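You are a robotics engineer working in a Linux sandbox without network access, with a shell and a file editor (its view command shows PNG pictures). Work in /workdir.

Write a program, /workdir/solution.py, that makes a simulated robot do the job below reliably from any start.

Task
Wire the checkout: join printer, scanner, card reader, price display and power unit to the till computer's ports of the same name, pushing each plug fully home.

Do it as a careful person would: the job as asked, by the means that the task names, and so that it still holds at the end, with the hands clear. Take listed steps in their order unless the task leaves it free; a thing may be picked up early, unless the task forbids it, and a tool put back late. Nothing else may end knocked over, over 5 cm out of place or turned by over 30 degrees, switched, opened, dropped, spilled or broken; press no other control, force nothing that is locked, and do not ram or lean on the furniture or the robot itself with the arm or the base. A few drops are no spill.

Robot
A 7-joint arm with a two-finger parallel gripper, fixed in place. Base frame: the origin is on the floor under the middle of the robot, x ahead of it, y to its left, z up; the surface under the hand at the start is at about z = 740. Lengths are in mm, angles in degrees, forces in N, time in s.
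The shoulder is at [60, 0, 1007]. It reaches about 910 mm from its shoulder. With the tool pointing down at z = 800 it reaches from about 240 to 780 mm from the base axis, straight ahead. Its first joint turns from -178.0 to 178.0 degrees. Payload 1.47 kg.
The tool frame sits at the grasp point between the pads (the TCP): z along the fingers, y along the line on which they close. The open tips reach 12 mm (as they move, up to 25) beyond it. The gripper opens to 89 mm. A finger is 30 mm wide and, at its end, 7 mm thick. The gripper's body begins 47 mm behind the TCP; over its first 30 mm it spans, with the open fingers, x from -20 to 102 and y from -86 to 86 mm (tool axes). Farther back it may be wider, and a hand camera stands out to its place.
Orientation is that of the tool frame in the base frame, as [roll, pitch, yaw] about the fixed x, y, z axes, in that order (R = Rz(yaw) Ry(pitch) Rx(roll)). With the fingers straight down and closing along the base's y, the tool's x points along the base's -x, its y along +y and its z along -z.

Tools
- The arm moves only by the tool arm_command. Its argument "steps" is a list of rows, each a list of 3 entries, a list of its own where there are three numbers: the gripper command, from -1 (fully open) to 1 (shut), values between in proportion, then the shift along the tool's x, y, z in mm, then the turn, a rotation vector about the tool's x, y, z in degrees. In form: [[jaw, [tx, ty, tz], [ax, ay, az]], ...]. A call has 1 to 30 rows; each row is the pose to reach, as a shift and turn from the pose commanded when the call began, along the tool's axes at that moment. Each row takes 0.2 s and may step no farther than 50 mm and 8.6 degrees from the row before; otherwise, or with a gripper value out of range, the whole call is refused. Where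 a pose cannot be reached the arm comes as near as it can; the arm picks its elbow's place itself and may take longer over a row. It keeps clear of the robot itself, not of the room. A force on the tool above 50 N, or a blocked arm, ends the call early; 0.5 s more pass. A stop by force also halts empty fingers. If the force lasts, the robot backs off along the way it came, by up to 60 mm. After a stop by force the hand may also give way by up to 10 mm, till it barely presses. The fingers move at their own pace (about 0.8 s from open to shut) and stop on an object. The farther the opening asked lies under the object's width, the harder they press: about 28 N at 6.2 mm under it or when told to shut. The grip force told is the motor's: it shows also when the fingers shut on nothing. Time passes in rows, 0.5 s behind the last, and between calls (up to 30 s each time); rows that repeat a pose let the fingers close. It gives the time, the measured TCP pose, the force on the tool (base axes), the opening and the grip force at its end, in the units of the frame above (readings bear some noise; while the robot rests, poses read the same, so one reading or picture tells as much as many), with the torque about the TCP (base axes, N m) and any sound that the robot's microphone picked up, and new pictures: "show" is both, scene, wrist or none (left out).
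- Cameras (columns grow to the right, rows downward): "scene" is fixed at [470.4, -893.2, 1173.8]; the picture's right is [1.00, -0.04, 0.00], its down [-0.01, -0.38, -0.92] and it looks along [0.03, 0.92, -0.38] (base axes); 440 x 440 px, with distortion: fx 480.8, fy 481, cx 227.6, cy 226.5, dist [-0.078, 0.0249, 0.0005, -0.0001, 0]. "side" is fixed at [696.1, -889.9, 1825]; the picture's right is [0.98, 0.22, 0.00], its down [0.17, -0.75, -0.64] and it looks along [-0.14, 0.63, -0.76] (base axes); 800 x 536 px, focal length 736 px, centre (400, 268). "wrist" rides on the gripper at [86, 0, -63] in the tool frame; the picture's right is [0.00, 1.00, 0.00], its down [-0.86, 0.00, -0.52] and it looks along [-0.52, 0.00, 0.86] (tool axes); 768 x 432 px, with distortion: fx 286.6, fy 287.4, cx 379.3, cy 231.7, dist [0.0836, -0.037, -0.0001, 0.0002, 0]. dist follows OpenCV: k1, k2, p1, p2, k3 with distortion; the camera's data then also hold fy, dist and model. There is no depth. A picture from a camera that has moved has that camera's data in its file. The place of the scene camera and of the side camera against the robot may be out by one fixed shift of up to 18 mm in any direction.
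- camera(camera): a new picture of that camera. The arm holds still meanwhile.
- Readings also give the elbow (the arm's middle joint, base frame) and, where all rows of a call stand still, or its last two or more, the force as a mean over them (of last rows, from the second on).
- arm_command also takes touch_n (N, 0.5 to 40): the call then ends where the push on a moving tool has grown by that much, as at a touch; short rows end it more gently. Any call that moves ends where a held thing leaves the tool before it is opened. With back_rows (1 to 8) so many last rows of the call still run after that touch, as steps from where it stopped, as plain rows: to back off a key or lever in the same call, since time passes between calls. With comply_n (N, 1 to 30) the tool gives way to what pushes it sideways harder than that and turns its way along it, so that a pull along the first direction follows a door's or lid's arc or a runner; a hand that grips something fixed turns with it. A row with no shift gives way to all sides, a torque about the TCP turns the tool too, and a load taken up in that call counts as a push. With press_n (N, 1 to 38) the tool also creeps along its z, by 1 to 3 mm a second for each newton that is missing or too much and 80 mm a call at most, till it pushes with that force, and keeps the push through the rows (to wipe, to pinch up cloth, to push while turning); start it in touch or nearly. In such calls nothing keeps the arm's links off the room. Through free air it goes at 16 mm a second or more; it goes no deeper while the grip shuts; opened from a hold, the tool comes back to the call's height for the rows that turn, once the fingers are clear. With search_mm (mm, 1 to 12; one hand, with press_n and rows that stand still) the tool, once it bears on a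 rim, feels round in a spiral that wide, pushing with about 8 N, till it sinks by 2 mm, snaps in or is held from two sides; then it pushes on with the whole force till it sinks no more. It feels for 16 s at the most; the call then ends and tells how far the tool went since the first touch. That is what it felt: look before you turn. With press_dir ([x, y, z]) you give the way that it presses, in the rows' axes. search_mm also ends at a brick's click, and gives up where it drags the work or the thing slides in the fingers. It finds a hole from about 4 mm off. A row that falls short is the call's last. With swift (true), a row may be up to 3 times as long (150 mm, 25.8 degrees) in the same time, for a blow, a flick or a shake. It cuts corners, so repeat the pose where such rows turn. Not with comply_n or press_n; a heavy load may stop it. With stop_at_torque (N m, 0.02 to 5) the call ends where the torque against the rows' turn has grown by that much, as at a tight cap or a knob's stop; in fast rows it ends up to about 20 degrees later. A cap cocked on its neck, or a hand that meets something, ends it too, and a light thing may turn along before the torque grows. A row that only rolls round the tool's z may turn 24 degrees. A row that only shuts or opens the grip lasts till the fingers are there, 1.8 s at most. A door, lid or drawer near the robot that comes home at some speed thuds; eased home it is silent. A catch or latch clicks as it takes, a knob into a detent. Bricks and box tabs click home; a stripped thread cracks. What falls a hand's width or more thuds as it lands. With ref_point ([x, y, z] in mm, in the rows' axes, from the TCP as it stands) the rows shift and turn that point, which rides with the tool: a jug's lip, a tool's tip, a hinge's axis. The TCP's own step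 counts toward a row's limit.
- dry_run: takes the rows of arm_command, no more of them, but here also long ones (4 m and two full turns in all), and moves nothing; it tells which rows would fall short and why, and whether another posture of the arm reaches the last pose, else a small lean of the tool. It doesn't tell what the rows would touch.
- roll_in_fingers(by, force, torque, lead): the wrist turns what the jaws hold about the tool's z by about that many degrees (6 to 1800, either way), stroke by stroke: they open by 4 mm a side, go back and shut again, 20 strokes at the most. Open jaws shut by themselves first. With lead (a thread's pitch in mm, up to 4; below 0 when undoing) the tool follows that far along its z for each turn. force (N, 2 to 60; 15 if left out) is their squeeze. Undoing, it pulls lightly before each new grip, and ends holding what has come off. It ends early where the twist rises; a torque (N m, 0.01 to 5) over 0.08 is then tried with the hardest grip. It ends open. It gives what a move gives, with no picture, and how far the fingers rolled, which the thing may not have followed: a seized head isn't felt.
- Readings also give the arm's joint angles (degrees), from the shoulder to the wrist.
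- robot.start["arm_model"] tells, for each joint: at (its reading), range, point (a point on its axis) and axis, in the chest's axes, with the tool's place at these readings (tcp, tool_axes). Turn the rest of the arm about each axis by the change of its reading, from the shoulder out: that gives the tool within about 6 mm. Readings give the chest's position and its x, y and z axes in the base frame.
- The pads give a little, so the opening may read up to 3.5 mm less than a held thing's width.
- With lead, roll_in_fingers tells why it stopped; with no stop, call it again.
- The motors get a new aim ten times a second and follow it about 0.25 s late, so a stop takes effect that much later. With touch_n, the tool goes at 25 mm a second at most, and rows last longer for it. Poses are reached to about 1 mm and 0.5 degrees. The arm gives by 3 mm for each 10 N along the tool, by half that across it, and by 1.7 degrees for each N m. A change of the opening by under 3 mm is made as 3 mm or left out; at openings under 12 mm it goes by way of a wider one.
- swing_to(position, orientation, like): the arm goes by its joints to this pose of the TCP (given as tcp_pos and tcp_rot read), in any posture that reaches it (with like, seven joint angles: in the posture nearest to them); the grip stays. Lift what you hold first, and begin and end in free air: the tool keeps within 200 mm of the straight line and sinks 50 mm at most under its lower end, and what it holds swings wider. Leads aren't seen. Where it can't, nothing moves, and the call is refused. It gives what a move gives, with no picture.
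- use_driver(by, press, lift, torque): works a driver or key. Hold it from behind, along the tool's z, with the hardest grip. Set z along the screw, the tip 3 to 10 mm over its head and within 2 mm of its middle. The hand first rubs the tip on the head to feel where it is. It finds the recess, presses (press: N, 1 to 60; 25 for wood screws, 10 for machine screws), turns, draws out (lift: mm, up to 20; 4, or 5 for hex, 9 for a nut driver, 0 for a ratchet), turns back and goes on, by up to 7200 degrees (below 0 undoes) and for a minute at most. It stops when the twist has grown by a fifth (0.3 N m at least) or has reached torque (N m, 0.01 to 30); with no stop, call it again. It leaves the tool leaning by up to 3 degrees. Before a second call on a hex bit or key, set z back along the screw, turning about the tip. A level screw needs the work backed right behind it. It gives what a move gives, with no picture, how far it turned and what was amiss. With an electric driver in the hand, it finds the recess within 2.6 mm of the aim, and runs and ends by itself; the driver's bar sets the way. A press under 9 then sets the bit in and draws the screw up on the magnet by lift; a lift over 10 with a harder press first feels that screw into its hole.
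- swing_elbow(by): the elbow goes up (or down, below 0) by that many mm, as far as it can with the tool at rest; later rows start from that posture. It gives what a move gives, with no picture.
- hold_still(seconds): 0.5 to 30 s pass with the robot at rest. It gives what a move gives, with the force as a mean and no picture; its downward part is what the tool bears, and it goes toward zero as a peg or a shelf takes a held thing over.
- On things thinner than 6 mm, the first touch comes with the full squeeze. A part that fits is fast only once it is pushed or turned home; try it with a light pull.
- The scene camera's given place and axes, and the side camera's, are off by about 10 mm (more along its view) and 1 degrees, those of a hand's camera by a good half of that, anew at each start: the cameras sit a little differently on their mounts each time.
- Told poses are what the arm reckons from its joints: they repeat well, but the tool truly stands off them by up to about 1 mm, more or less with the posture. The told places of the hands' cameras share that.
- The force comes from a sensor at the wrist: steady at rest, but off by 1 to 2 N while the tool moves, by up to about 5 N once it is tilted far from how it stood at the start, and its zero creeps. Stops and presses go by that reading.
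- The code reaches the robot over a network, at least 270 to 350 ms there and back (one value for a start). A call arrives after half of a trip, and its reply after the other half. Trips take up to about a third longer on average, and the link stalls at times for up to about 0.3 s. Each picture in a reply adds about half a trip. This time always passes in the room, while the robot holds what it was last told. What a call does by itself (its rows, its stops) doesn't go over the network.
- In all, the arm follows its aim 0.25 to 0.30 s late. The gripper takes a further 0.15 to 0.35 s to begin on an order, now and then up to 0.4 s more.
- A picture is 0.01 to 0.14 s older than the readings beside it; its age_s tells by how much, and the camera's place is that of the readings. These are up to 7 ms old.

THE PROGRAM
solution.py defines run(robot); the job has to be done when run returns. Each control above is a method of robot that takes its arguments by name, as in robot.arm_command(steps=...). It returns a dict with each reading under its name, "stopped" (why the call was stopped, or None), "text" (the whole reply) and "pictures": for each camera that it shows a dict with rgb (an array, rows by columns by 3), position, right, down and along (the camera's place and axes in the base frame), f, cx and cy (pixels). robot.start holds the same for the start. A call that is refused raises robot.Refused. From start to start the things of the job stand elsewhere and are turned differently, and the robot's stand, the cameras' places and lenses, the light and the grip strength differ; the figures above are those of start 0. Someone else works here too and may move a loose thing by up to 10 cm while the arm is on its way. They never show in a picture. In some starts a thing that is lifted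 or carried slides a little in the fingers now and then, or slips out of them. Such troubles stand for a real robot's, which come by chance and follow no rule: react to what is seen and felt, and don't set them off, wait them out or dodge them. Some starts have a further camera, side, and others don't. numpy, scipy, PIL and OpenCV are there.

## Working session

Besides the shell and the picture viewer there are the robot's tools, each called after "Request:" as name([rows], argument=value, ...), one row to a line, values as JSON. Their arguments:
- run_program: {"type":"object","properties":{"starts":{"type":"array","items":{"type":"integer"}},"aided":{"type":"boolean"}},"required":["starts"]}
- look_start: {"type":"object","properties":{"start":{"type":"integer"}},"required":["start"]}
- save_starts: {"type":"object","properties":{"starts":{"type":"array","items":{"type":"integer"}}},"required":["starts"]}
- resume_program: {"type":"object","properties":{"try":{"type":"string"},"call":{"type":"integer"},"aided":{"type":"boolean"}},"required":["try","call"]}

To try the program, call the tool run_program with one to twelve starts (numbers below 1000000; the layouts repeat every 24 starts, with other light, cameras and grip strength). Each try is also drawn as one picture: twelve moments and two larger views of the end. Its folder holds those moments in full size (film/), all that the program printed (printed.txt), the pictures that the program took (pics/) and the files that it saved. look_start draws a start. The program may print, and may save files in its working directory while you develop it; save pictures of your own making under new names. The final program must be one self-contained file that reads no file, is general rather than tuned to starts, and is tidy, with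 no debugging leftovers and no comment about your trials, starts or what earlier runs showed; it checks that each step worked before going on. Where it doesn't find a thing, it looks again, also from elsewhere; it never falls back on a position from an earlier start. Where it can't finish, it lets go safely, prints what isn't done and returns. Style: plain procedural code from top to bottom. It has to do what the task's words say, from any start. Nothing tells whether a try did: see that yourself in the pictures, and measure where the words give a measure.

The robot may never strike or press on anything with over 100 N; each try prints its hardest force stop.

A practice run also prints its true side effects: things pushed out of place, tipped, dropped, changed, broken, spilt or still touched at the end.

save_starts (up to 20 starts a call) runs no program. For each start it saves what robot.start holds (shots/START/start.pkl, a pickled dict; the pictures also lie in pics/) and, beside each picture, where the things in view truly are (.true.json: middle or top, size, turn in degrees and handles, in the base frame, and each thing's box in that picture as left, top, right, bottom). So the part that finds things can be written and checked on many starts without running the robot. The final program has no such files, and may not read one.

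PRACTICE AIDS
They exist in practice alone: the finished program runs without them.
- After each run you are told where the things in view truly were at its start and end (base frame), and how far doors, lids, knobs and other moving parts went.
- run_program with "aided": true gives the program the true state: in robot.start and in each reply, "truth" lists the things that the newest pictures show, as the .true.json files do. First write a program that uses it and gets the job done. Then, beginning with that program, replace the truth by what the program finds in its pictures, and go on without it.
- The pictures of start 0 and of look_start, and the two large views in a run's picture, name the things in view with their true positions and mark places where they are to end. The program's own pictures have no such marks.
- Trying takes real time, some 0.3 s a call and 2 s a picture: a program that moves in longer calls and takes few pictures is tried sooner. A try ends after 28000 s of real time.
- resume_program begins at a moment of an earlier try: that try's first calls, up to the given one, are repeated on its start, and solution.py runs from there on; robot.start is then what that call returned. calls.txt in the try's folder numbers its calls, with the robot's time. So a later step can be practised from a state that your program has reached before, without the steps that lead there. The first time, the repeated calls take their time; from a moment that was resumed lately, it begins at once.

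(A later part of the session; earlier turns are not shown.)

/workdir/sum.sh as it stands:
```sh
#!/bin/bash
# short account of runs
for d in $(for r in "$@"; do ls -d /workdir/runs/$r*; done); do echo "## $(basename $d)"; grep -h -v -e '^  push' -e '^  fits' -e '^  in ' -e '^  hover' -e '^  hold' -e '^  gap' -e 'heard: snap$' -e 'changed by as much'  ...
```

Request:
run_program(starts=[0,6,13,20,5,8], aided=true)

```text
start 0: the program ran to its end; ended at 647 s after 327 calls; force stops 1, the hardest at 50 N; side effects: none; picture: runs/017_start0/film.png
truly, at the start (base frame, mm): blue lead middle [473.0, 233.0, 743.0]; blue plug middle [599.0, 213.0, 746.0], turned -121.0 degrees; blue plug middle [550.0, 131.0, 746.0], turned -121.0 degrees; green lead middle [409.0, -72.0, 743.0]; green plug middle [528.0, -31.0, 747.0], turned -102.0 degrees; green plug middle [526.0, -127.0, 746.0], turned -92.0 degrees; yellow lead middle [538.0, -3.0, 743.0]; yellow plug middle [660.0, 45.0, 746.0], turned -82.0 degrees; yellow plug middle [657.0, -50.0, 746.0], turned -90.0 degrees; white lead middle [491.0, -415.0, 743.0]; white plug middle [563.0, -310.0, 746.0], turned -57.0 degrees; white plug middle [616.0, -390.0, 746.0], turned -57.0 degrees; red lead middle [559.0, 29.0, 744.0]; red plug middle [671.0, 90.0, 746.0], turned -83.0 degrees; red plug middle [684.0, -5.0, 746.0], turned -83.0 degrees; orange gum box middle [508.0, -560.0, 758.0], turned -92.0 degrees
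truly, at the end (base frame, mm): blue lead middle [590.0, 169.0, 753.0]; blue plug middle [696.0, 285.0, 770.0], turned -89.0 degrees; blue plug middle [696.0, 58.0, 771.0], turned -91.0 degrees; green lead middle [582.0, 85.0, 754.0]; green plug middle [696.0, 155.0, 771.0], turned -90.0 degrees; green plug middle [696.0, 11.0, 771.0], turned -90.0 degrees; yellow lead middle [585.0, -130.0, 753.0]; yellow plug middle [698.0, -35.0, 770.0], turned -90.0 degrees; yellow plug middle [698.0, -225.0, 770.0], turned -90.0 degrees; white lead middle [594.0, -201.0, 752.0]; white plug middle [696.0, -81.0, 771.0], turned -89.0 degrees; white plug middle [696.0, -325.0, 771.0], turned -91.0 degrees; red lead middle [607.0, -275.0, 754.0]; red plug middle [697.0, -127.0, 771.0], turned -90.0 degrees; red plug middle [697.0, -422.0, 770.0], turned -90.0 degrees

start 6: the program ran to its end; ended at 1011 s after 490 calls; force stops 1, the hardest at 50 N; side effects: none; picture: runs/017_start6/film.png
truly, at the start (base frame, mm): blue lead middle [526.0, 327.0, 743.0]; blue plug middle [652.0, 308.0, 746.0], turned -121.0 degrees; blue plug middle [603.0, 225.0, 746.0], turned -121.0 degrees; green lead middle [451.0, -157.0, 743.0]; green plug middle [524.0, -52.0, 747.0], turned -57.0 degrees; green plug middle [577.0, -132.0, 746.0], turned -57.0 degrees; yellow lead middle [541.0, 108.0, 743.0]; yellow plug middle [667.0, 142.0, 746.0], turned -97.0 degrees; yellow plug middle [655.0, 46.0, 746.0], turned -97.0 degrees; white lead middle [509.0, -304.0, 743.0]; white plug middle [637.0, -318.0, 746.0], turned -118.0 degrees; white plug middle [592.0, -402.0, 746.0], turned -118.0 degrees; red lead middle [567.0, -79.0, 746.0]; red plug middle [688.0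, -66.0, 746.0], turned -99.0 degrees; red plug middle [673.0, -161.0, 746.0], turned -99.0 degrees
truly, at the end (base frame, mm): blue lead middle [622.0, 157.0, 767.0]; blue plug middle [695.0, 285.0, 771.0], turned 91.0 degrees; blue plug middle [696.0, 58.0, 771.0], turned -90.0 degrees; green lead middle [584.0, 100.0, 753.0]; green plug middle [696.0, 156.0, 770.0], turned -92.0 degrees; green plug middle [696.0, 11.0, 771.0], turned -90.0 degrees; yellow lead middle [586.0, -135.0, 753.0]; yellow plug middle [698.0, -35.0, 771.0], turned -90.0 degrees; yellow plug middle [698.0, -225.0, 770.0], turned -90.0 degrees; white lead middle [594.0, -201.0, 752.0]; white plug middle [696.0, -81.0, 771.0], turned -89.0 degrees; white plug middle [696.0, -325.0, 771.0], turned -91.0 degrees; red lead middle [610.0, -271.0, 758.0]; red plug middle [696.0, -127.0, 771.0], turned -90.0 degrees; red plug middle [697.0, -422.0, 770.0], turned -90.0 degrees

start 13: the program ran to its end; ended at 1184 s after 601 calls; force stops 0; side effects: none; picture: runs/017_start13/film.png
truly, at the start (base frame, mm): blue lead middle [485.0, 247.0, 743.0]; blue plug middle [582.0, 331.0, 746.0], turned -71.0 degrees; blue plug middle [613.0, 241.0, 746.0], turned -71.0 degrees; green lead middle [440.0, -48.0, 745.0]; green plug middle [574.0, -40.0, 746.0], turned -106.0 degrees; green plug middle [532.0, -132.0, 746.0], turned -107.0 degrees; yellow lead middle [504.0, 62.0, 743.0]; yellow plug middle [595.0, 163.0, 746.0], turned -63.0 degrees; yellow plug middle [628.0, 72.0, 746.0], turned -60.0 degrees; white lead middle [487.0, -317.0, 743.0]; white plug middle [610.0, -281.0, 746.0], turned -96.0 degrees; white plug middle [601.0, -376.0, 746.0], turned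 -96.0 degrees; red lead middle [538.0, -36.0, 743.0]; red plug middle [664.0, -8.0, 746.0], turned -94.0 degrees; red plug middle [647.0, -100.0, 746.0], turned -101.0 degrees; orange gum box middle [508.0, -560.0, 758.0], turned -92.0 degrees
truly, at the end (base frame, mm): blue lead middle [590.0, 170.0, 755.0]; blue plug middle [696.0, 285.0, 771.0], turned -89.0 degrees; blue plug middle [696.0, 57.0, 771.0], turned -90.0 degrees; green lead middle [582.0, 85.0, 754.0]; green plug middle [696.0, 155.0, 770.0], turned -90.0 degrees; green plug middle [696.0, 11.0, 771.0], turned -90.0 degrees; yellow lead middle [585.0, -137.0, 755.0]; yellow plug middle [698.0, -35.0, 771.0], turned -90.0 degrees; yellow plug middle [698.0, -225.0, 770.0], turned -90.0 degrees; white lead middle [594.0, -200.0, 752.0]; white plug middle [696.0, -81.0, 771.0], turned -89.0 degrees; white plug middle [696.0, -325.0, 771.0], turned -91.0 degrees; red lead middle [607.0, -275.0, 754.0]; red plug middle [696.0, -127.0, 771.0], turned -90.0 degrees; red plug middle [696.0, -422.0, 771.0], turned -90.0 degrees

start 20: the program ran to its end; ended at 790 s after 376 calls; force stops 0; side effects: none; picture: runs/017_start20/film.png
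truly, at the start (base frame, mm): blue lead middle [499.0, 142.0, 743.0]; blue plug middle [608.0, 210.0, 746.0], turned -80.0 degrees; blue plug middle [625.0, 116.0, 746.0], turned -80.0 degrees; green lead middle [561.0, -162.0, 743.0]; green plug middle [687.0, -137.0, 746.0], turned -101.0 degrees; green plug middle [668.0, -231.0, 746.0], turned -101.0 degrees; yellow lead middle [434.0, 23.0, 744.0]; yellow plug middle [555.0, 76.0, 746.0], turned -91.0 degrees; yellow plug middle [555.0, -16.0, 747.0], turned -87.0 degrees; white lead middle [443.0, -378.0, 743.0]; white plug middle [559.0, -324.0, 746.0], turned -87.0 degrees; white plug middle [564.0, -420.0, 746.0], turned -87.0 degrees; red lead middle [514.0, 14.0, 743.0]; red plug middle [644.0, 22.0, 746.0], turned -109.0 degrees; red plug middle [610.0, -69.0, 746.0], turned -105.0 degrees
truly, at the end (base frame, mm): blue lead middle [590.0, 170.0, 753.0]; blue plug middle [696.0, 285.0, 771.0], turned -89.0 degrees; blue plug middle [696.0, 58.0, 771.0], turned -91.0 degrees; green lead middle [582.0, 77.0, 753.0]; green plug middle [696.0, 155.0, 771.0], turned -90.0 degrees; green plug middle [696.0, 12.0, 771.0], turned -90.0 degrees; yellow lead middle [586.0, -125.0, 752.0]; yellow plug middle [698.0, -35.0, 770.0], turned -90.0 degrees; yellow plug middle [698.0, -225.0, 771.0], turned -90.0 degrees; white lead middle [594.0, -200.0, 754.0]; white plug middle [696.0, -81.0, 771.0], turned -89.0 degrees; white plug middle [696.0, -325.0, 771.0], turned -90.0 degrees; red lead middle [607.0, -275.0, 755.0]; red plug middle [696.0, -127.0, 771.0], turned -90.0 degrees; red plug middle [697.0, -422.0, 770.0], turned -90.0 degrees

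start 5: the program ran to its end; ended at 1094 s after 530 calls; force stops 0; side effects: none; picture: runs/017_start5/film.png
truly, at the start (base frame, mm): blue lead middle [437.0, 378.0, 744.0]; blue plug middle [550.0, 433.0, 746.0], turned -84.0 degrees; blue plug middle [560.0, 348.0, 747.0], turned -87.0 degrees; green lead middle [534.0, -5.0, 743.0]; green plug middle [652.0, 29.0, 746.0], turned -90.0 degrees; green plug middle [651.0, -65.0, 746.0], turned -103.0 degrees; yellow lead middle [547.0, 359.0, 743.0]; yellow plug middle [676.0, 366.0, 746.0], turned -108.0 degrees; yellow plug middle [646.0, 274.0, 746.0], turned -108.0 degrees; white lead middle [544.0, -128.0, 743.0]; white plug middle [674.0, -116.0, 746.0], turned -101.0 degrees; white plug middle [643.0, -205.0, 746.0], turned -111.0 degrees; red lead middle [513.0, 167.0, 743.0]; red plug middle [627.0, 225.0, 746.0], turned -85.0 degrees; red plug middle [636.0, 130.0, 746.0], turned -85.0 degrees
truly, at the end (base frame, mm): blue lead middle [563.0, 361.0, 751.0]; blue plug middle [696.0, 258.0, 770.0], turned 90.0 degrees; blue plug middle [634.0, 487.0, 750.0], turned 91.0 degrees; green lead middle [582.0, 278.0, 754.0]; green plug middle [696.0, 355.0, 771.0], turned -90.0 degrees; green plug middle [696.0, 211.0, 771.0], turned -90.0 degrees; yellow lead middle [586.0, 68.0, 753.0]; yellow plug middle [698.0, 165.0, 771.0], turned -90.0 degrees; yellow plug middle [698.0, -25.0, 770.0], turned -90.0 degrees; white lead middle [593.0, -1.0, 752.0]; white plug middle [696.0, 119.0, 771.0], turned -89.0 degrees; white plug middle [695.0, -124.0, 770.0], turned -91.0 degrees; red lead middle [606.0, -75.0, 755.0]; red plug middle [695.0, 73.0, 771.0], turned -90.0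 degrees; red plug middle [696.0, -222.0, 770.0], turned -90.0 degrees; orange gum box middle [508.0, -360.0, 758.0], turned -92.0 degrees

start 8: the program ran to its end; ended at 754 s after 368 calls; force stops 0; side effects: none; picture: runs/017_start8/film.png
truly, at the start (base frame, mm): blue lead middle [484.0, 283.0, 743.0]; blue plug middle [601.0, 334.0, 746.0], turned -89.0 degrees; blue plug middle [604.0, 238.0, 746.0], turned -89.0 degrees; green lead middle [427.0, -49.0, 743.0]; green plug middle [555.0, -54.0, 746.0], turned -114.0 degrees; green plug middle [516.0, -142.0, 746.0], turned -114.0 degrees; yellow lead middle [560.0, 131.0, 743.0]; yellow plug middle [685.0, 167.0, 746.0], turned -96.0 degrees; yellow plug middle [675.0, 71.0, 746.0], turned -96.0 degrees; white lead middle [523.0, -357.0, 743.0]; white plug middle [651.0, -362.0, 746.0], turned -114.0 degrees; white plug middle [612.0, -450.0, 746.0], turned -114.0 degrees; red lead middle [578.0, -149.0, 745.0]; red plug middle [646.0, -55.0, 746.0], turned -62.0 degrees; red plug middle [691.0, -140.0, 746.0], turned -61.0 degrees
truly, at the end (base frame, mm): blue lead middle [590.0, 173.0, 753.0]; blue plug middle [696.0, 285.0, 770.0], turned -89.0 degrees; blue plug middle [695.0, 58.0, 770.0], turned -90.0 degrees; green lead middle [582.0, 94.0, 753.0]; green plug middle [696.0, 155.0, 770.0], turned -90.0 degrees; green plug middle [696.0, 11.0, 770.0], turned -90.0 degrees; yellow lead middle [585.0, -132.0, 753.0]; yellow plug middle [698.0, -35.0, 770.0], turned -90.0 degrees; yellow plug middle [698.0, -225.0, 770.0], turned -90.0 degrees; white lead middle [594.0, -199.0, 752.0]; white plug middle [696.0, -81.0, 770.0], turned -89.0 degrees; white plug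 middle [696.0, -325.0, 771.0], turned -91.0 degrees; red lead middle [612.0, -268.0, 756.0]; red plug middle [696.0, -127.0, 771.0], turned -90.0 degrees; red plug middle [696.0, -422.0, 771.0], turned -90.0 degrees
```

```bash
cd /workdir; sed -i 's#s/^park \\(\[a-z\]\\)\[a-z\]\* .\*/park-\\1/#s/^park \\([a-z]\\)[a-z]* \\([a-z]\\).*/park-\\1\\2/#' sum.sh; ./sum.sh 017
```

```text
## 017_start0
P18 [2] park-gw [3] w(564,-307,32)>-78 [4] w(624,-380,-49)>-323 [5] park-ry #101 [353.4, 496.9, 934.8] F [-0.3, -0.3, 0.5] w 32.30 stopped in row 6: the force on the tool passed its limit at 50 N (the readings are from after the stop) [6] y(655,-47,2)>-223 [7] y(661,44,27)>-32 [8] b(550,132,-28)>59 [9] b(600,213,-1)>288 [10] g(387,-99,14)>157 [11] g(443,-145,-110)>13 [12] plan red [300 329.7 746.5 -62.1] -420.53 False (15, 0, -1) [13] r(331,299,36)>-420 [14] r(473,-88,104)>-125 end calls 327 clock 646.90 real 626 cpu 33 done rwyrwygbgb 

## 017_start13
P18 [2] park-yb cord False 19.60 #31 [482.6, -559.9, 923.7] F [-0.1, -0.1, 0.2] w 31.60 REACH the arm is stretched; short by 37.0 mm and 0.0 degrees) [3] park-gw [4] park-rw [5] w(612,-282,-5)>-81 [6] w(608,-374,-43)>-324 [7] w(640,-325,-15)>-324 [8] g(388,-115,25)>153 [9] g(446,-149,-107)>9 [10] g(634,9,-1)>9 [11] [12] plan yellow [496.5 -549.1 746.5 -172.8] -225.30 False (0, 0, -1) #218 [500.2, -547.7, 925.9] F [-0.3, 0.3, -0.7] w 32.00 REACH the arm is stretched; short by 35.0 mm and 0.0 degrees) [13] park-yb [14] b(613,239,12)>55 [15] b(587,327,44)>282 [16] b(637,58,-20)>55 [17] plan red [310.9 285.1 746.5 -39.3] -421.70 False (15, 0, -1) [18] r(362,248,29)>-421 [19] r(457,-79,110)>-127 [20] tug-y [21] y(472,-172,40)>-225 [22] y(511,-90,53)>-35 [23] y(638,-35,4)>-35 [24] tug-y [25] y(574,-44,18)>-35 reopened green 9.77 None [26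] plan green [704.7 -0.6 746.5 -196] 9.77 False None [27] [28] tug-g #539 [517.9, 13.6, 768.4] F [-0.5, 0.3, 0.1] w 2.80 heard: pop [29] g(611,-6,0)>9 reopened green 9.77 None [30] [31] plan green [712 -10.4 746.5 -187.4] 9.77 False None end calls 601 clock 1184.00 real 1121 cpu 55 done rwyrwy-bgb 

## 017_start20
P18 [2] park-yb [3] b(625,114,4)>56 [4] park-wb cord False 20.00 [5] park-wb cord gone [6] park-wb cord gone [7] park-wb cord False 20.00 [8] park-wb cord gone [9] park-wb cord gone [10] b(608,209,11)>284 [11] park-rg [12] g(689,-137,-9)>154 [13] g(665,-199,-68)>10 [14] y(369,-64,48)>-35 [15] y(468,-149,-69)>-225 [16] w(560,-325,0)>-81 [17] plan white [573.4 -409.3 746.5 -71.1] -324.81 False (15, 0, -1) [18] w(607,-377,-44)>-324 [19] r(381,81,-9)>-421 [20] r(473,-99,104)>-127 end calls 376 clock 790.00 real 742 cpu 53 done rwyrwygbgb 

## 017_start5
P18 [2] park-bb [3] park-yb [4] b(411,486,-43)>486 #66 [674.8, 480.5, 788.3] F [-5.3, 1.1, -2.0] w 19.40 the tool went since the first touch: [1.2, -7.5, -6.5] [5] b(378,394,-104)>258 [6] park-wn [7] park-wn [8] park-wn [9] park-wb cord False 20.10 [10] park-wn [11] park-wb #151 [476.5, 461.8, 914.5] F [0.5, 0.2, -0.3] w 2.70 heard: pop reopened blue 258.15 None [12] b(456,551,5)>258 [13] plan blue [377.6 507.4 746.5 88.7] 486.41 False (15, 0, 1) [14] b(455,485,47)>486 [15] tug-b [16] b(564,452,15)>486 [17] b(635,489,-1)>486 [18] tug-b [19] b(564,454,21)>486 [20] b(637,489,1)>486 [21] tug-b [22] b(566,447,15)>486 [23] park-rg [24] g(654,30,1)>356 [25] g(638,1,-72)>211 [26] w(676,-116,-11)>119 [27] w(648,-202,-46)>-124 [28] y(417,268,15)>-24 [29] y(439,280,112)>165 [30] r(453,120,17)>-221 [31] r(466,100,104)>73 end calls 530 clock 1093.70 real 1007 cpu 87 done rwyrwygbg- 

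## 017_start6
P19 [2] park-yb [3] b(652,307,-31)>285 [4] b(602,224,-30)>57 [5] g(524,-50,33)>155 [6] g(577,-124,-13)>11 #121 [570.2, -122.4, 772.7] F [0.2, -0.9, 1.5] w 19.20 stopped in row 1: the force on the tool passed its limit at 50 N (the readings are from after the stop) #127 [685.4, 10.5, 800.3] F [-6.4, -0.6, 6.4] w 19.20 the tool went since the first touch: [4.6, -2.5, 1.2] [7] park-wn [8] park-wn [9] park-wg #171 [411.0, -10.9, 914.7] F [1.0, 0.0, -0.2] w 3.10 heard: pop, pop reopened blue 285.78 None reopened blue 57.87 None [10] park-bg [11] park-rg [12] g(567,131,-46)>11 [13] w(636,-318,-26)>-80 [14] w(595,-400,-54)>-324 [15] y(406,118,2)>-224 [16] y(454,85,107)>-34 [17] y(637,-33,3)>-34 [18] b(414,-122,88)>285 [19] b(476,63,-65)>57 [20] b(640,285,38)>285 [21] plan red [478.6 297.9 746.5 -22.5] -421.16 False (15, 0, -1) [22] r(494,249,17)>-421 [23] r(513,-62,108)>-126 end calls 490 clock 1011.00 real 1002 cpu 59 done rwyrwygbgb 

## 017_start8
P19 [2] park-yb [3] b(603,334,3)>285 [4] b(606,237,5)>57 [5] g(556,-53,-25)>155 [6] g(517,-141,-23)>10 [7] park-wr [8] plan red [693.4 -140.4 746.5 -153.2] -422.04 False None [9] plan red [693.7 -140 746.5 -153.7] -422.04 False None [10] tug-r [11] park-rw [12] w(471,-369,-12)>-81 [13] plan white [487.8 -415.4 746.5 -101.8] -325.30 False (15, 0, -1) [14] w(541,-374,-52)>-325 [15] y(431,109,9)>-225 [16] y(466,90,106)>-35 [17] r(419,-97,9)>-127 [18] plan red [374.4 -256 746.5 -115.6] -422.04 False (15, 0, -1) [19] r(421,-281,-47)>-422 end calls 368 clock 754.20 real 733 cpu 43 done rwyrwygbgb 
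```

```bash
cd /workdir && ls && wc -l src/*.py && cat build.sh sum.sh && cat src/a_base.py src/b_ports.py src/c_plugs.py
```

```text
__pycache__
build.sh
dev.py
devlog.py
exp.py
ik0.py
last.sh
lib.py
lib0.py
maps.py
mont.py
pics
runs
scn.py
shots
solution.py
src
start0
sum.sh
t_col.py
t_find.py
t_fing.py
t_fit.py
t_hold.py
t_ins.py
t_lay.py
t_map.py
t_over.py
t_plan.py
t_ports.py
t_sh.py
t_share.py
t_surv.py
t_tall.py
t_zoom.py
tmp
   71 src/a_base.py
   61 src/b_ports.py
  148 src/c_plugs.py
  188 src/d_motion.py
   91 src/e_survey.py
  154 src/f_table.py
  170 src/g_hand.py
  147 src/h_cords.py
  194 src/i_job.py
 1224 total
#!/bin/bash
cd /workdir
rm -f resume.json
[ -n "$1" ] && echo "{\"run\":\"$1\",\"call\":$2}" > resume.json
( cat src/a_base.py; echo; echo "import sys; sys.path.insert(0,'/workdir')"; echo "from devlog import *"; cat src/[b-z]_*.py ) > solution.py
python3 -m py_compile solution.py
#!/bin/bash
# short account of runs
for d in $(for r in "$@"; do ls -d /workdir/runs/$r*; done); do echo "## $(basename $d)"; grep -h -v -e '^  push' -e '^  fits' -e '^  in ' -e '^  hover' -e '^  hold' -e '^  gap' -e 'heard: snap$' -e 'changed by as much' -e '^  cord True' $d/log.txt | sed 's/^== step \([0-9]*\) call \([0-9]*\).*/[\1]/; s/^plan \([a-z]\)[a-z]* \[\([0-9-]*\)[.0-9]* \([0-9-]*\)[.0-9]* [0-9.]* \([0-9-]*\)[.0-9]*\] \([0-9-]*\)[.0-9]* True (\([0-9]*\), \([0-9]\), \(-*1\))/\1(\2,\3,\4)>\5/; s/^park \([a-z]\)[a-z]* \([a-z]\).*/park-\1\2/; s/^tug \([a-z]\)[a-z]* .*/tug-\1/; s/^ports \([0-9]*\).*/P\1/; s/out of reach, approached as far as the arm can: row [0-9]* (row [0-9]*:/REACH/; s/(1 is at the shoulder)//' | cut -c1-170 | tr '\n' ' ' | tr -s ' ' | cut -c1-2500; echo; grep -h -A12 Traceback $d/printed.txt | tail -3 | cut -c1-200; done
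from itertools import combinations

import cv2
import numpy as np
from scipy.optimize import least_squares
from scipy.spatial import cKDTree
from scipy.spatial.transform import Rotation

TABLE_Z = 740.0
TABLE_EDGE_X = 205.0
PORT_Z = 771.0
PATCH = np.array([16.0, 12.0])
HOLE = {"blue": (6.7, 2.7), "green": (6.7, 2.7), "yellow": (6.6, 4.6), "white": (7.8, 2.9), "red": (3.2, 3.2)}


def turn(axis, degrees):
    return Rotation.from_euler(axis, degrees, degrees=True).as_matrix()


def direction(yaw):
    return np.stack([np.cos(np.radians(yaw)), np.sin(np.radians(yaw))], -1)


def yaw_of(way):
    return np.degrees(np.arctan2(way[..., 1], way[..., 0]))


def nearest_turn(yaw, reference):
    """The same direction as yaw, within half a turn of reference."""
    return reference + (yaw - reference + 180) % 360 - 180


def hand_axes(yaw, lean):
    """Tool axes for a hand that heads along yaw, with its wrist leaned back by lean."""
    return turn("z", yaw) @ turn("y", -lean) @ np.diag([-1.0, 1.0, -1.0])


def tool_pose(reply):
    return np.array(reply["tcp_pos"], float), turn("xyz", reply["tcp_rot"])


def camera_pose(picture, mount):
    axes = np.array([picture["right"], picture["down"], picture["along"]], float).T
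    place = np.array(picture["position"], float) + axes @ mount[:3]
    return place, axes @ cv2.Rodrigues(np.radians(mount[3:]))[0]


def to_pixels(picture, local):
    """Pixels of points that are given in the camera's axes."""
    depth = np.maximum(local[..., 2], 1e-3)
    x, y = local[..., 0] / depth, local[..., 1] / depth
    k1, k2, p1, p2 = picture.get("dist", np.zeros(5))[:4]
    r2 = np.minimum(x * x + y * y, 2.6)
    gain = 1 + k1 * r2 + k2 * r2 * r2
    u = x * gain + 2 * p1 * x * y + p2 * (r2 + 2 * x * x)
    v = y * gain + p1 * (r2 + 2 * y * y) + 2 * p2 * x * y
    return np.stack([picture["f"] * u + picture["cx"], picture.get("fy", picture["f"]) * v + picture["cy"]], -1)


def project(picture, mount, points):
    place, axes = camera_pose(picture, mount)
    return to_pixels(picture, (points - place) @ axes)


def sample(image, pixels, outside=0.0):
    pixels = np.clip(pixels, -1e4, 1e4).astype(np.float32)
    return cv2.remap(image, pixels[..., 0], pixels[..., 1], cv2.INTER_LINEAR, borderValue=(outside,) * 4)


def plane_points(middle, right, down, columns, rows):
    return middle + columns[None, :, None] * np.array(right) + rows[:, None, None] * np.array(down)


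def colour_name(rgb):
    hue, saturation, _ = cv2.cvtColor(np.float32([[rgb]]), cv2.COLOR_RGB2HSV)[0, 0]
    if 180 < hue < 280 and saturation > 0.25:
        return "blue"
    if saturation < 0.5 and not (70 < hue < 180 and saturation > 0.3):
        return "white"
    return "red" if hue < 24 or hue > 280 else "yellow" if hue < 65 else "green"


def ports_in_plane(picture, mount, x):
    """Coloured patches with a dark hole on the upright plane at x, as (score, y, colour)."""
    ys, zs = np.arange(-650.0, 650.0), np.arange(-16.0, 17.0)
    points = plane_points(np.array([x, 0, PORT_Z]), [0, 1, 0], [0, 0, -1], ys, zs)
    strip = sample(picture["rgb"].astype(np.float32), project(picture, mount, points), np.nan)

    def mean(y0, y1, z0, z1):
        line = strip[16 + z0:17 + z1].mean(0)
        return np.mean([np.roll(line, -shift, 0) for shift in range(y0, y1 + 1)], 0)

    inner = [mean(-13, -10, -8, 8), mean(10, 13, -8, 8), mean(-11, 11, -10, -7), mean(-11, 11, 7, 10)]
    outer = [mean(-22, -19, -8, 8), mean(19, 22, -8, 8), mean(-11, 11, -16, -14), mean(-11, 11, 14, 16)]
    patch, hole = np.mean(inner, 0), mean(-1, 1, -1, 1)
    steps = [np.linalg.norm(a - b, axis=1) for a, b in zip(inner, outer)]
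    uneven = np.mean([np.linalg.norm(a - patch, axis=1) for a in inner], 0)
    score = np.min(steps + [patch.max(1) - hole.max(1)], 0) - uneven
    score = np.nan_to_num(score / (np.linalg.norm(patch, axis=1) + 20))
    peaks = np.flatnonzero((score > 0.05) & (score == cv2.dilate(score[None], np.ones((1, 41)))[0]))
    return [(score[i], ys[i], colour_name(patch[i])) for i in peaks]


def find_port_row(picture, mount):
    """The plane in which the picture shows most ports, and those ports."""
    planes = [(x, ports_in_plane(picture, mount, x)) for x in np.arange(620.0, 820.0, 2.0)]
    return max(planes, key=lambda plane: sum(port[0] for port in plane[1]))


def port_pixel(picture, mount, colour, place, reach):
    """Pixel of the middle of the port that lies within reach of place, or None."""
    step = 0.25
    ys, zs = np.arange(-26, 26.1, step), np.arange(-22, 22.1, step)
    place = np.array(place, float)
    image = picture["rgb"].astype(np.float32)
    for span in (reach, 1.5):
        crop = sample(image, project(picture, mount, plane_points(place, [0, 1, 0], [0, 0, 1], ys, zs)), np.nan)
        shifts = np.arange(-span, span + 0.01, 0.05)
        for axis, (along, across, lines) in enumerate(((ys, zs, crop), (zs, ys, crop.transpose(1, 0, 2)))):
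            edges = []
            for half in (PATCH, HOLE[colour]):
                line = lines[np.abs(across) <= 0.75 * half[1 - axis]].mean(0)
                slope = np.linalg.norm(np.gradient(cv2.GaussianBlur(line, (1, 0), 0, sigmaY=2), axis=0), axis=1)
                edges += [np.interp(shifts + side * half[axis], along, slope) for side in (-1, 1)]
            edges = np.array(edges)
            if np.isnan(edges).any():
                return None
            best = np.argmax(np.sqrt(edges).sum(0))
            if span < reach and (edges[:, best].min() < 0.35 or abs(shifts[best]) > 1.2):
                return None
            place[1 + axis] += shifts[best]
    return project(picture, mount, place)


BODY = np.array([15.8, 9.5, 6.4])
ROUNDING = 1.5
LYING_Z = TABLE_Z + 6.5
TINT = {"blue": (-0.74, 0.98), "green": (-1.1, -0.23), "yellow": (-0.04, -1.2), "white": (-0.2, 0.34),
        "red": (0.96, 0.21)}


def log_colour(rgb):
    level = np.log(rgb + 4.0)
    return np.stack([level[..., 0] - level[..., 1], level[..., 2] - level[..., 1], level.mean(-1)], -1)


def table_colour(picture):
    return np.median(log_colour(picture["rgb"][20:220:2, 200:570:2].astype(np.float32)).reshape(-1, 3), 0)


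def toward(colours, start, tint):
    """How far colours lie from start toward tint, as a part of the way, and how far beside that way."""
    way = np.subtract(tint, start)
    red, blue = colours[..., 0] - start[0], colours[..., 1] - start[1]
    return (red * way[0] + blue * way[1]) / (way @ way), np.abs(red * way[1] - blue * way[0]) / (way @ way)


def lead_share(picture, table, colour):
    """How much each pixel looks like the lead of this colour, from 0 to 1."""
    colours = log_colour(cv2.GaussianBlur(picture["rgb"].astype(np.float32), (0, 0), 0.6)) - table
    along, aside = toward(colours, (0, 0), TINT[colour])
    if colour == "white":
        share = np.clip(2.2 * along - 0.3, 0, 1) * np.clip(2 - along / 1.1, 0, 1) * np.clip(2 - aside / 0.2, 0, 1)
        level = colours[..., 2].astype(np.float32)
        share *= np.clip((level + 0.6) / 0.3, 0, 1) * np.clip((level - cv2.blur(level, (61, 61))) / 0.15, 0, 1)
        brightest = cv2.dilate(np.where(share > 0.5, level, np.float32(-9)), np.ones((25, 25)))
        return (share * np.clip((level - brightest + 0.75) / 0.3, 0, 1)).astype(np.float32)
    least = 0.45 if colour == "blue" else 0.25
    plain = np.clip((along - least) / 0.35, 0, 1) * np.clip(2 - aside / (0.25 * np.abs(along) + 0.02), 0, 1)
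    along, aside = toward(colours, TINT["white"], TINT[colour])
    least = 0.25 if colour in ("red", "green") else 0.42
    glossy = np.clip((along - least) / 0.15, 0, 1) * np.clip(2 - aside / (0.15 * np.abs(along) + 0.01), 0, 1)
    return np.maximum(plain, glossy).astype(np.float32)


def plug_axes(pose):
    """A plug's pose is x, y, z, yaw, rise of the nose and roll."""
    return turn("ZYX", [pose[3], -pose[4], pose[5]])


def plug_outline(picture, mount, pose):
    """Points on the outline of a plug's body and their outward directions, in the plug's axes."""
    axes = plug_axes(pose)
    eye = (camera_pose(picture, mount)[0] - pose[:3]) @ axes
    core = BODY - ROUNDING
    points, normals = [], []
    for run in range(3):
        a, b = (run + 1) % 3, (run + 2) % 3
        for side_a in (-1, 1):
            for side_b in (-1, 1):
                if (side_a * eye[a] > core[a]) == (side_b * eye[b] > core[b]):
                    continue
                edge = np.zeros((9 if run < 2 else 5, 3))
                edge[:, run] = np.linspace(-0.88, 0.88, len(edge)) * core[run]
                edge[:, a], edge[:, b] = side_a * core[a], side_b * core[b]
                normal = np.cross(np.eye(3)[run], edge - eye)
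                normal /= np.linalg.norm(normal, axis=1, keepdims=True)
                normal *= np.sign(normal[:, [a]] * side_a + normal[:, [b]] * side_b)
                points.append(edge + ROUNDING * normal)
                normals.append(normal)
    points, normals = np.vstack(points), np.vstack(normals)
    rays = (points - eye) / np.linalg.norm(points - eye, axis=1, keepdims=True)
    clear = np.ones(len(points), bool)
    for back, radius in ((17, 5.0), (21, 4.5), (26, 4.0), (31, 3.0), (36, 3.0)):
        clear &= np.linalg.norm(np.cross(rays, np.array([-back, 0, 0]) - eye), axis=1) > radius
    return points[clear], normals[clear]


def outline_marks(picture, mount, share, pose, reach):
    """Where the picture shows the plug's outline, searched within reach pixels of the expected one."""
    points, normals = plug_outline(picture, mount, pose)
    axes = plug_axes(pose)
    pixels = project(picture, mount, pose[:3] + points @ axes.T)
    outward = project(picture, mount, pose[:3] + (points + 0.1 * normals) @ axes.T) - pixels
    outward /= np.linalg.norm(outward, axis=1, keepdims=True)
    steps = np.arange(-reach - 3, reach + 3.1, 0.25)
    probes = pixels[:, None] + steps[None, :, None] * outward[:, None]
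    inside = cv2.blur(sample(share, probes), (7, 1))
    drop = inside[:, :-16] - inside[:, 16:]
    colours = cv2.GaussianBlur(sample(picture["rgb"].astype(np.float32), probes), (0, 1), 2.5)
    slope = np.linalg.norm(np.gradient(colours, axis=1), axis=2)[:, 8:-8]
    steps = steps[8:-8]
    merit = np.maximum(drop, 0) * slope * (1 - 0.4 * (steps / (reach + 1)) ** 2)
    best = np.clip(np.argmax(merit, 1), 1, len(steps) - 2)
    found = drop[np.arange(len(best)), best] > 0.3
    marks = pixels + steps[best, None] * outward
    return points[found], outward[found], marks[found], len(points)


def fit_plug(views, mount, guess, spread, reaches):
    """Refines a plug's pose on (picture, share) views; also gives the part of its outline that was seen."""
    pose = np.array(guess, float)
    for reach in reaches:
        marks = [outline_marks(picture, mount, share, pose, reach) for picture, share in views]

        def misses(trial):
            axes = plug_axes(trial)
            return np.concatenate([((project(picture, mount, trial[:3] + points @ axes.T) - seen) * outward).sum(1)
                                   for (picture, _), (points, outward, seen, _) in zip(views, marks)])

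        def cost(trial):
            miss = misses(trial)
            scale = 0.3 + 0.15 * reach
            return np.r_[np.sign(miss) * scale * np.sqrt(np.log1p((miss / scale) ** 2)), (trial - guess) / spread]

        pose = least_squares(cost, pose, max_nfev=12).x
    return pose, np.sum(np.abs(misses(pose)) < 1.0) / sum(mark[3] for mark in marks)


def plug_likeness(picture, mount, share, pose):
    """How well the colour fills a plug's body and its strain relief at this pose, and ends there."""
    axes = plug_axes(pose)
    body = np.array([[x, y, 6.0] for x in (-12, -6, 0, 6, 12) for y in (-6.5, 0, 6.5)])
    relief = np.array([[x, 0, 1.0] for x in (-20, -23, -26, -29, -32)])
    points, normals = plug_outline(picture, mount, pose)
    inside, behind, around = (sample(share, project(picture, mount, pose[:3] + part @ axes.T)[None]).mean()
                              for part in (body, relief, points + 3.0 * normals))
    return inside + 0.4 * behind - around


def plugs_on_table(picture, mount, share, low, high):
    """Plugs of one colour that lie between the corners low and high, as (quality, pose), best first."""
    xs, ys = np.arange(low[0], high[0]), np.arange(low[1], high[1])
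    pixels = project(picture, mount, plane_points(np.array([0, 0, TABLE_Z + 9]), [0, 1, 0], [1, 0, 0], ys, xs))
    disc = cv2.getStructuringElement(cv2.MORPH_ELLIPSE, (19, 19)).astype(np.float32)
    filled = cv2.GaussianBlur(cv2.filter2D(sample(share, pixels), -1, disc / disc.sum()), (0, 0), 4)
    filled[cv2.blur(sample(share, pixels), (51, 51)) > 0.6] = 0
    peaks = np.argwhere((filled > 0.45) & (filled == cv2.dilate(filled, np.ones((17, 17)))))
    plugs = []
    for row, column in sorted(peaks, key=lambda peak: -filled[tuple(peak)])[:10]:
        guesses = [np.array([xs[row] + np.cos(yaw) * ahead, ys[column] + np.sin(yaw) * ahead, LYING_Z, np.degrees(yaw), 0, 0])
                   for yaw in np.radians(np.arange(-180, 180, 12)) for ahead in (0, 4)]
        guess = max(guesses, key=lambda pose: plug_likeness(picture, mount, share, pose))
        pose, seen = fit_plug([(picture, share)], mount, guess, np.array([6, 6, 0.3, 12, 1, 1]), (5, 3, 2))
        likeness = plug_likeness(picture, mount, share, pose)
        if seen > 0.4 and likeness > 0.65:
            plugs.append((seen + likeness, pose))
    plugs.sort(key=lambda plug: -plug[0])
    return [plug for i, plug in enumerate(plugs)
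            if all(np.linalg.norm(plug[1][:2] - better[1][:2]) > 18 for better in plugs[:i])]
```

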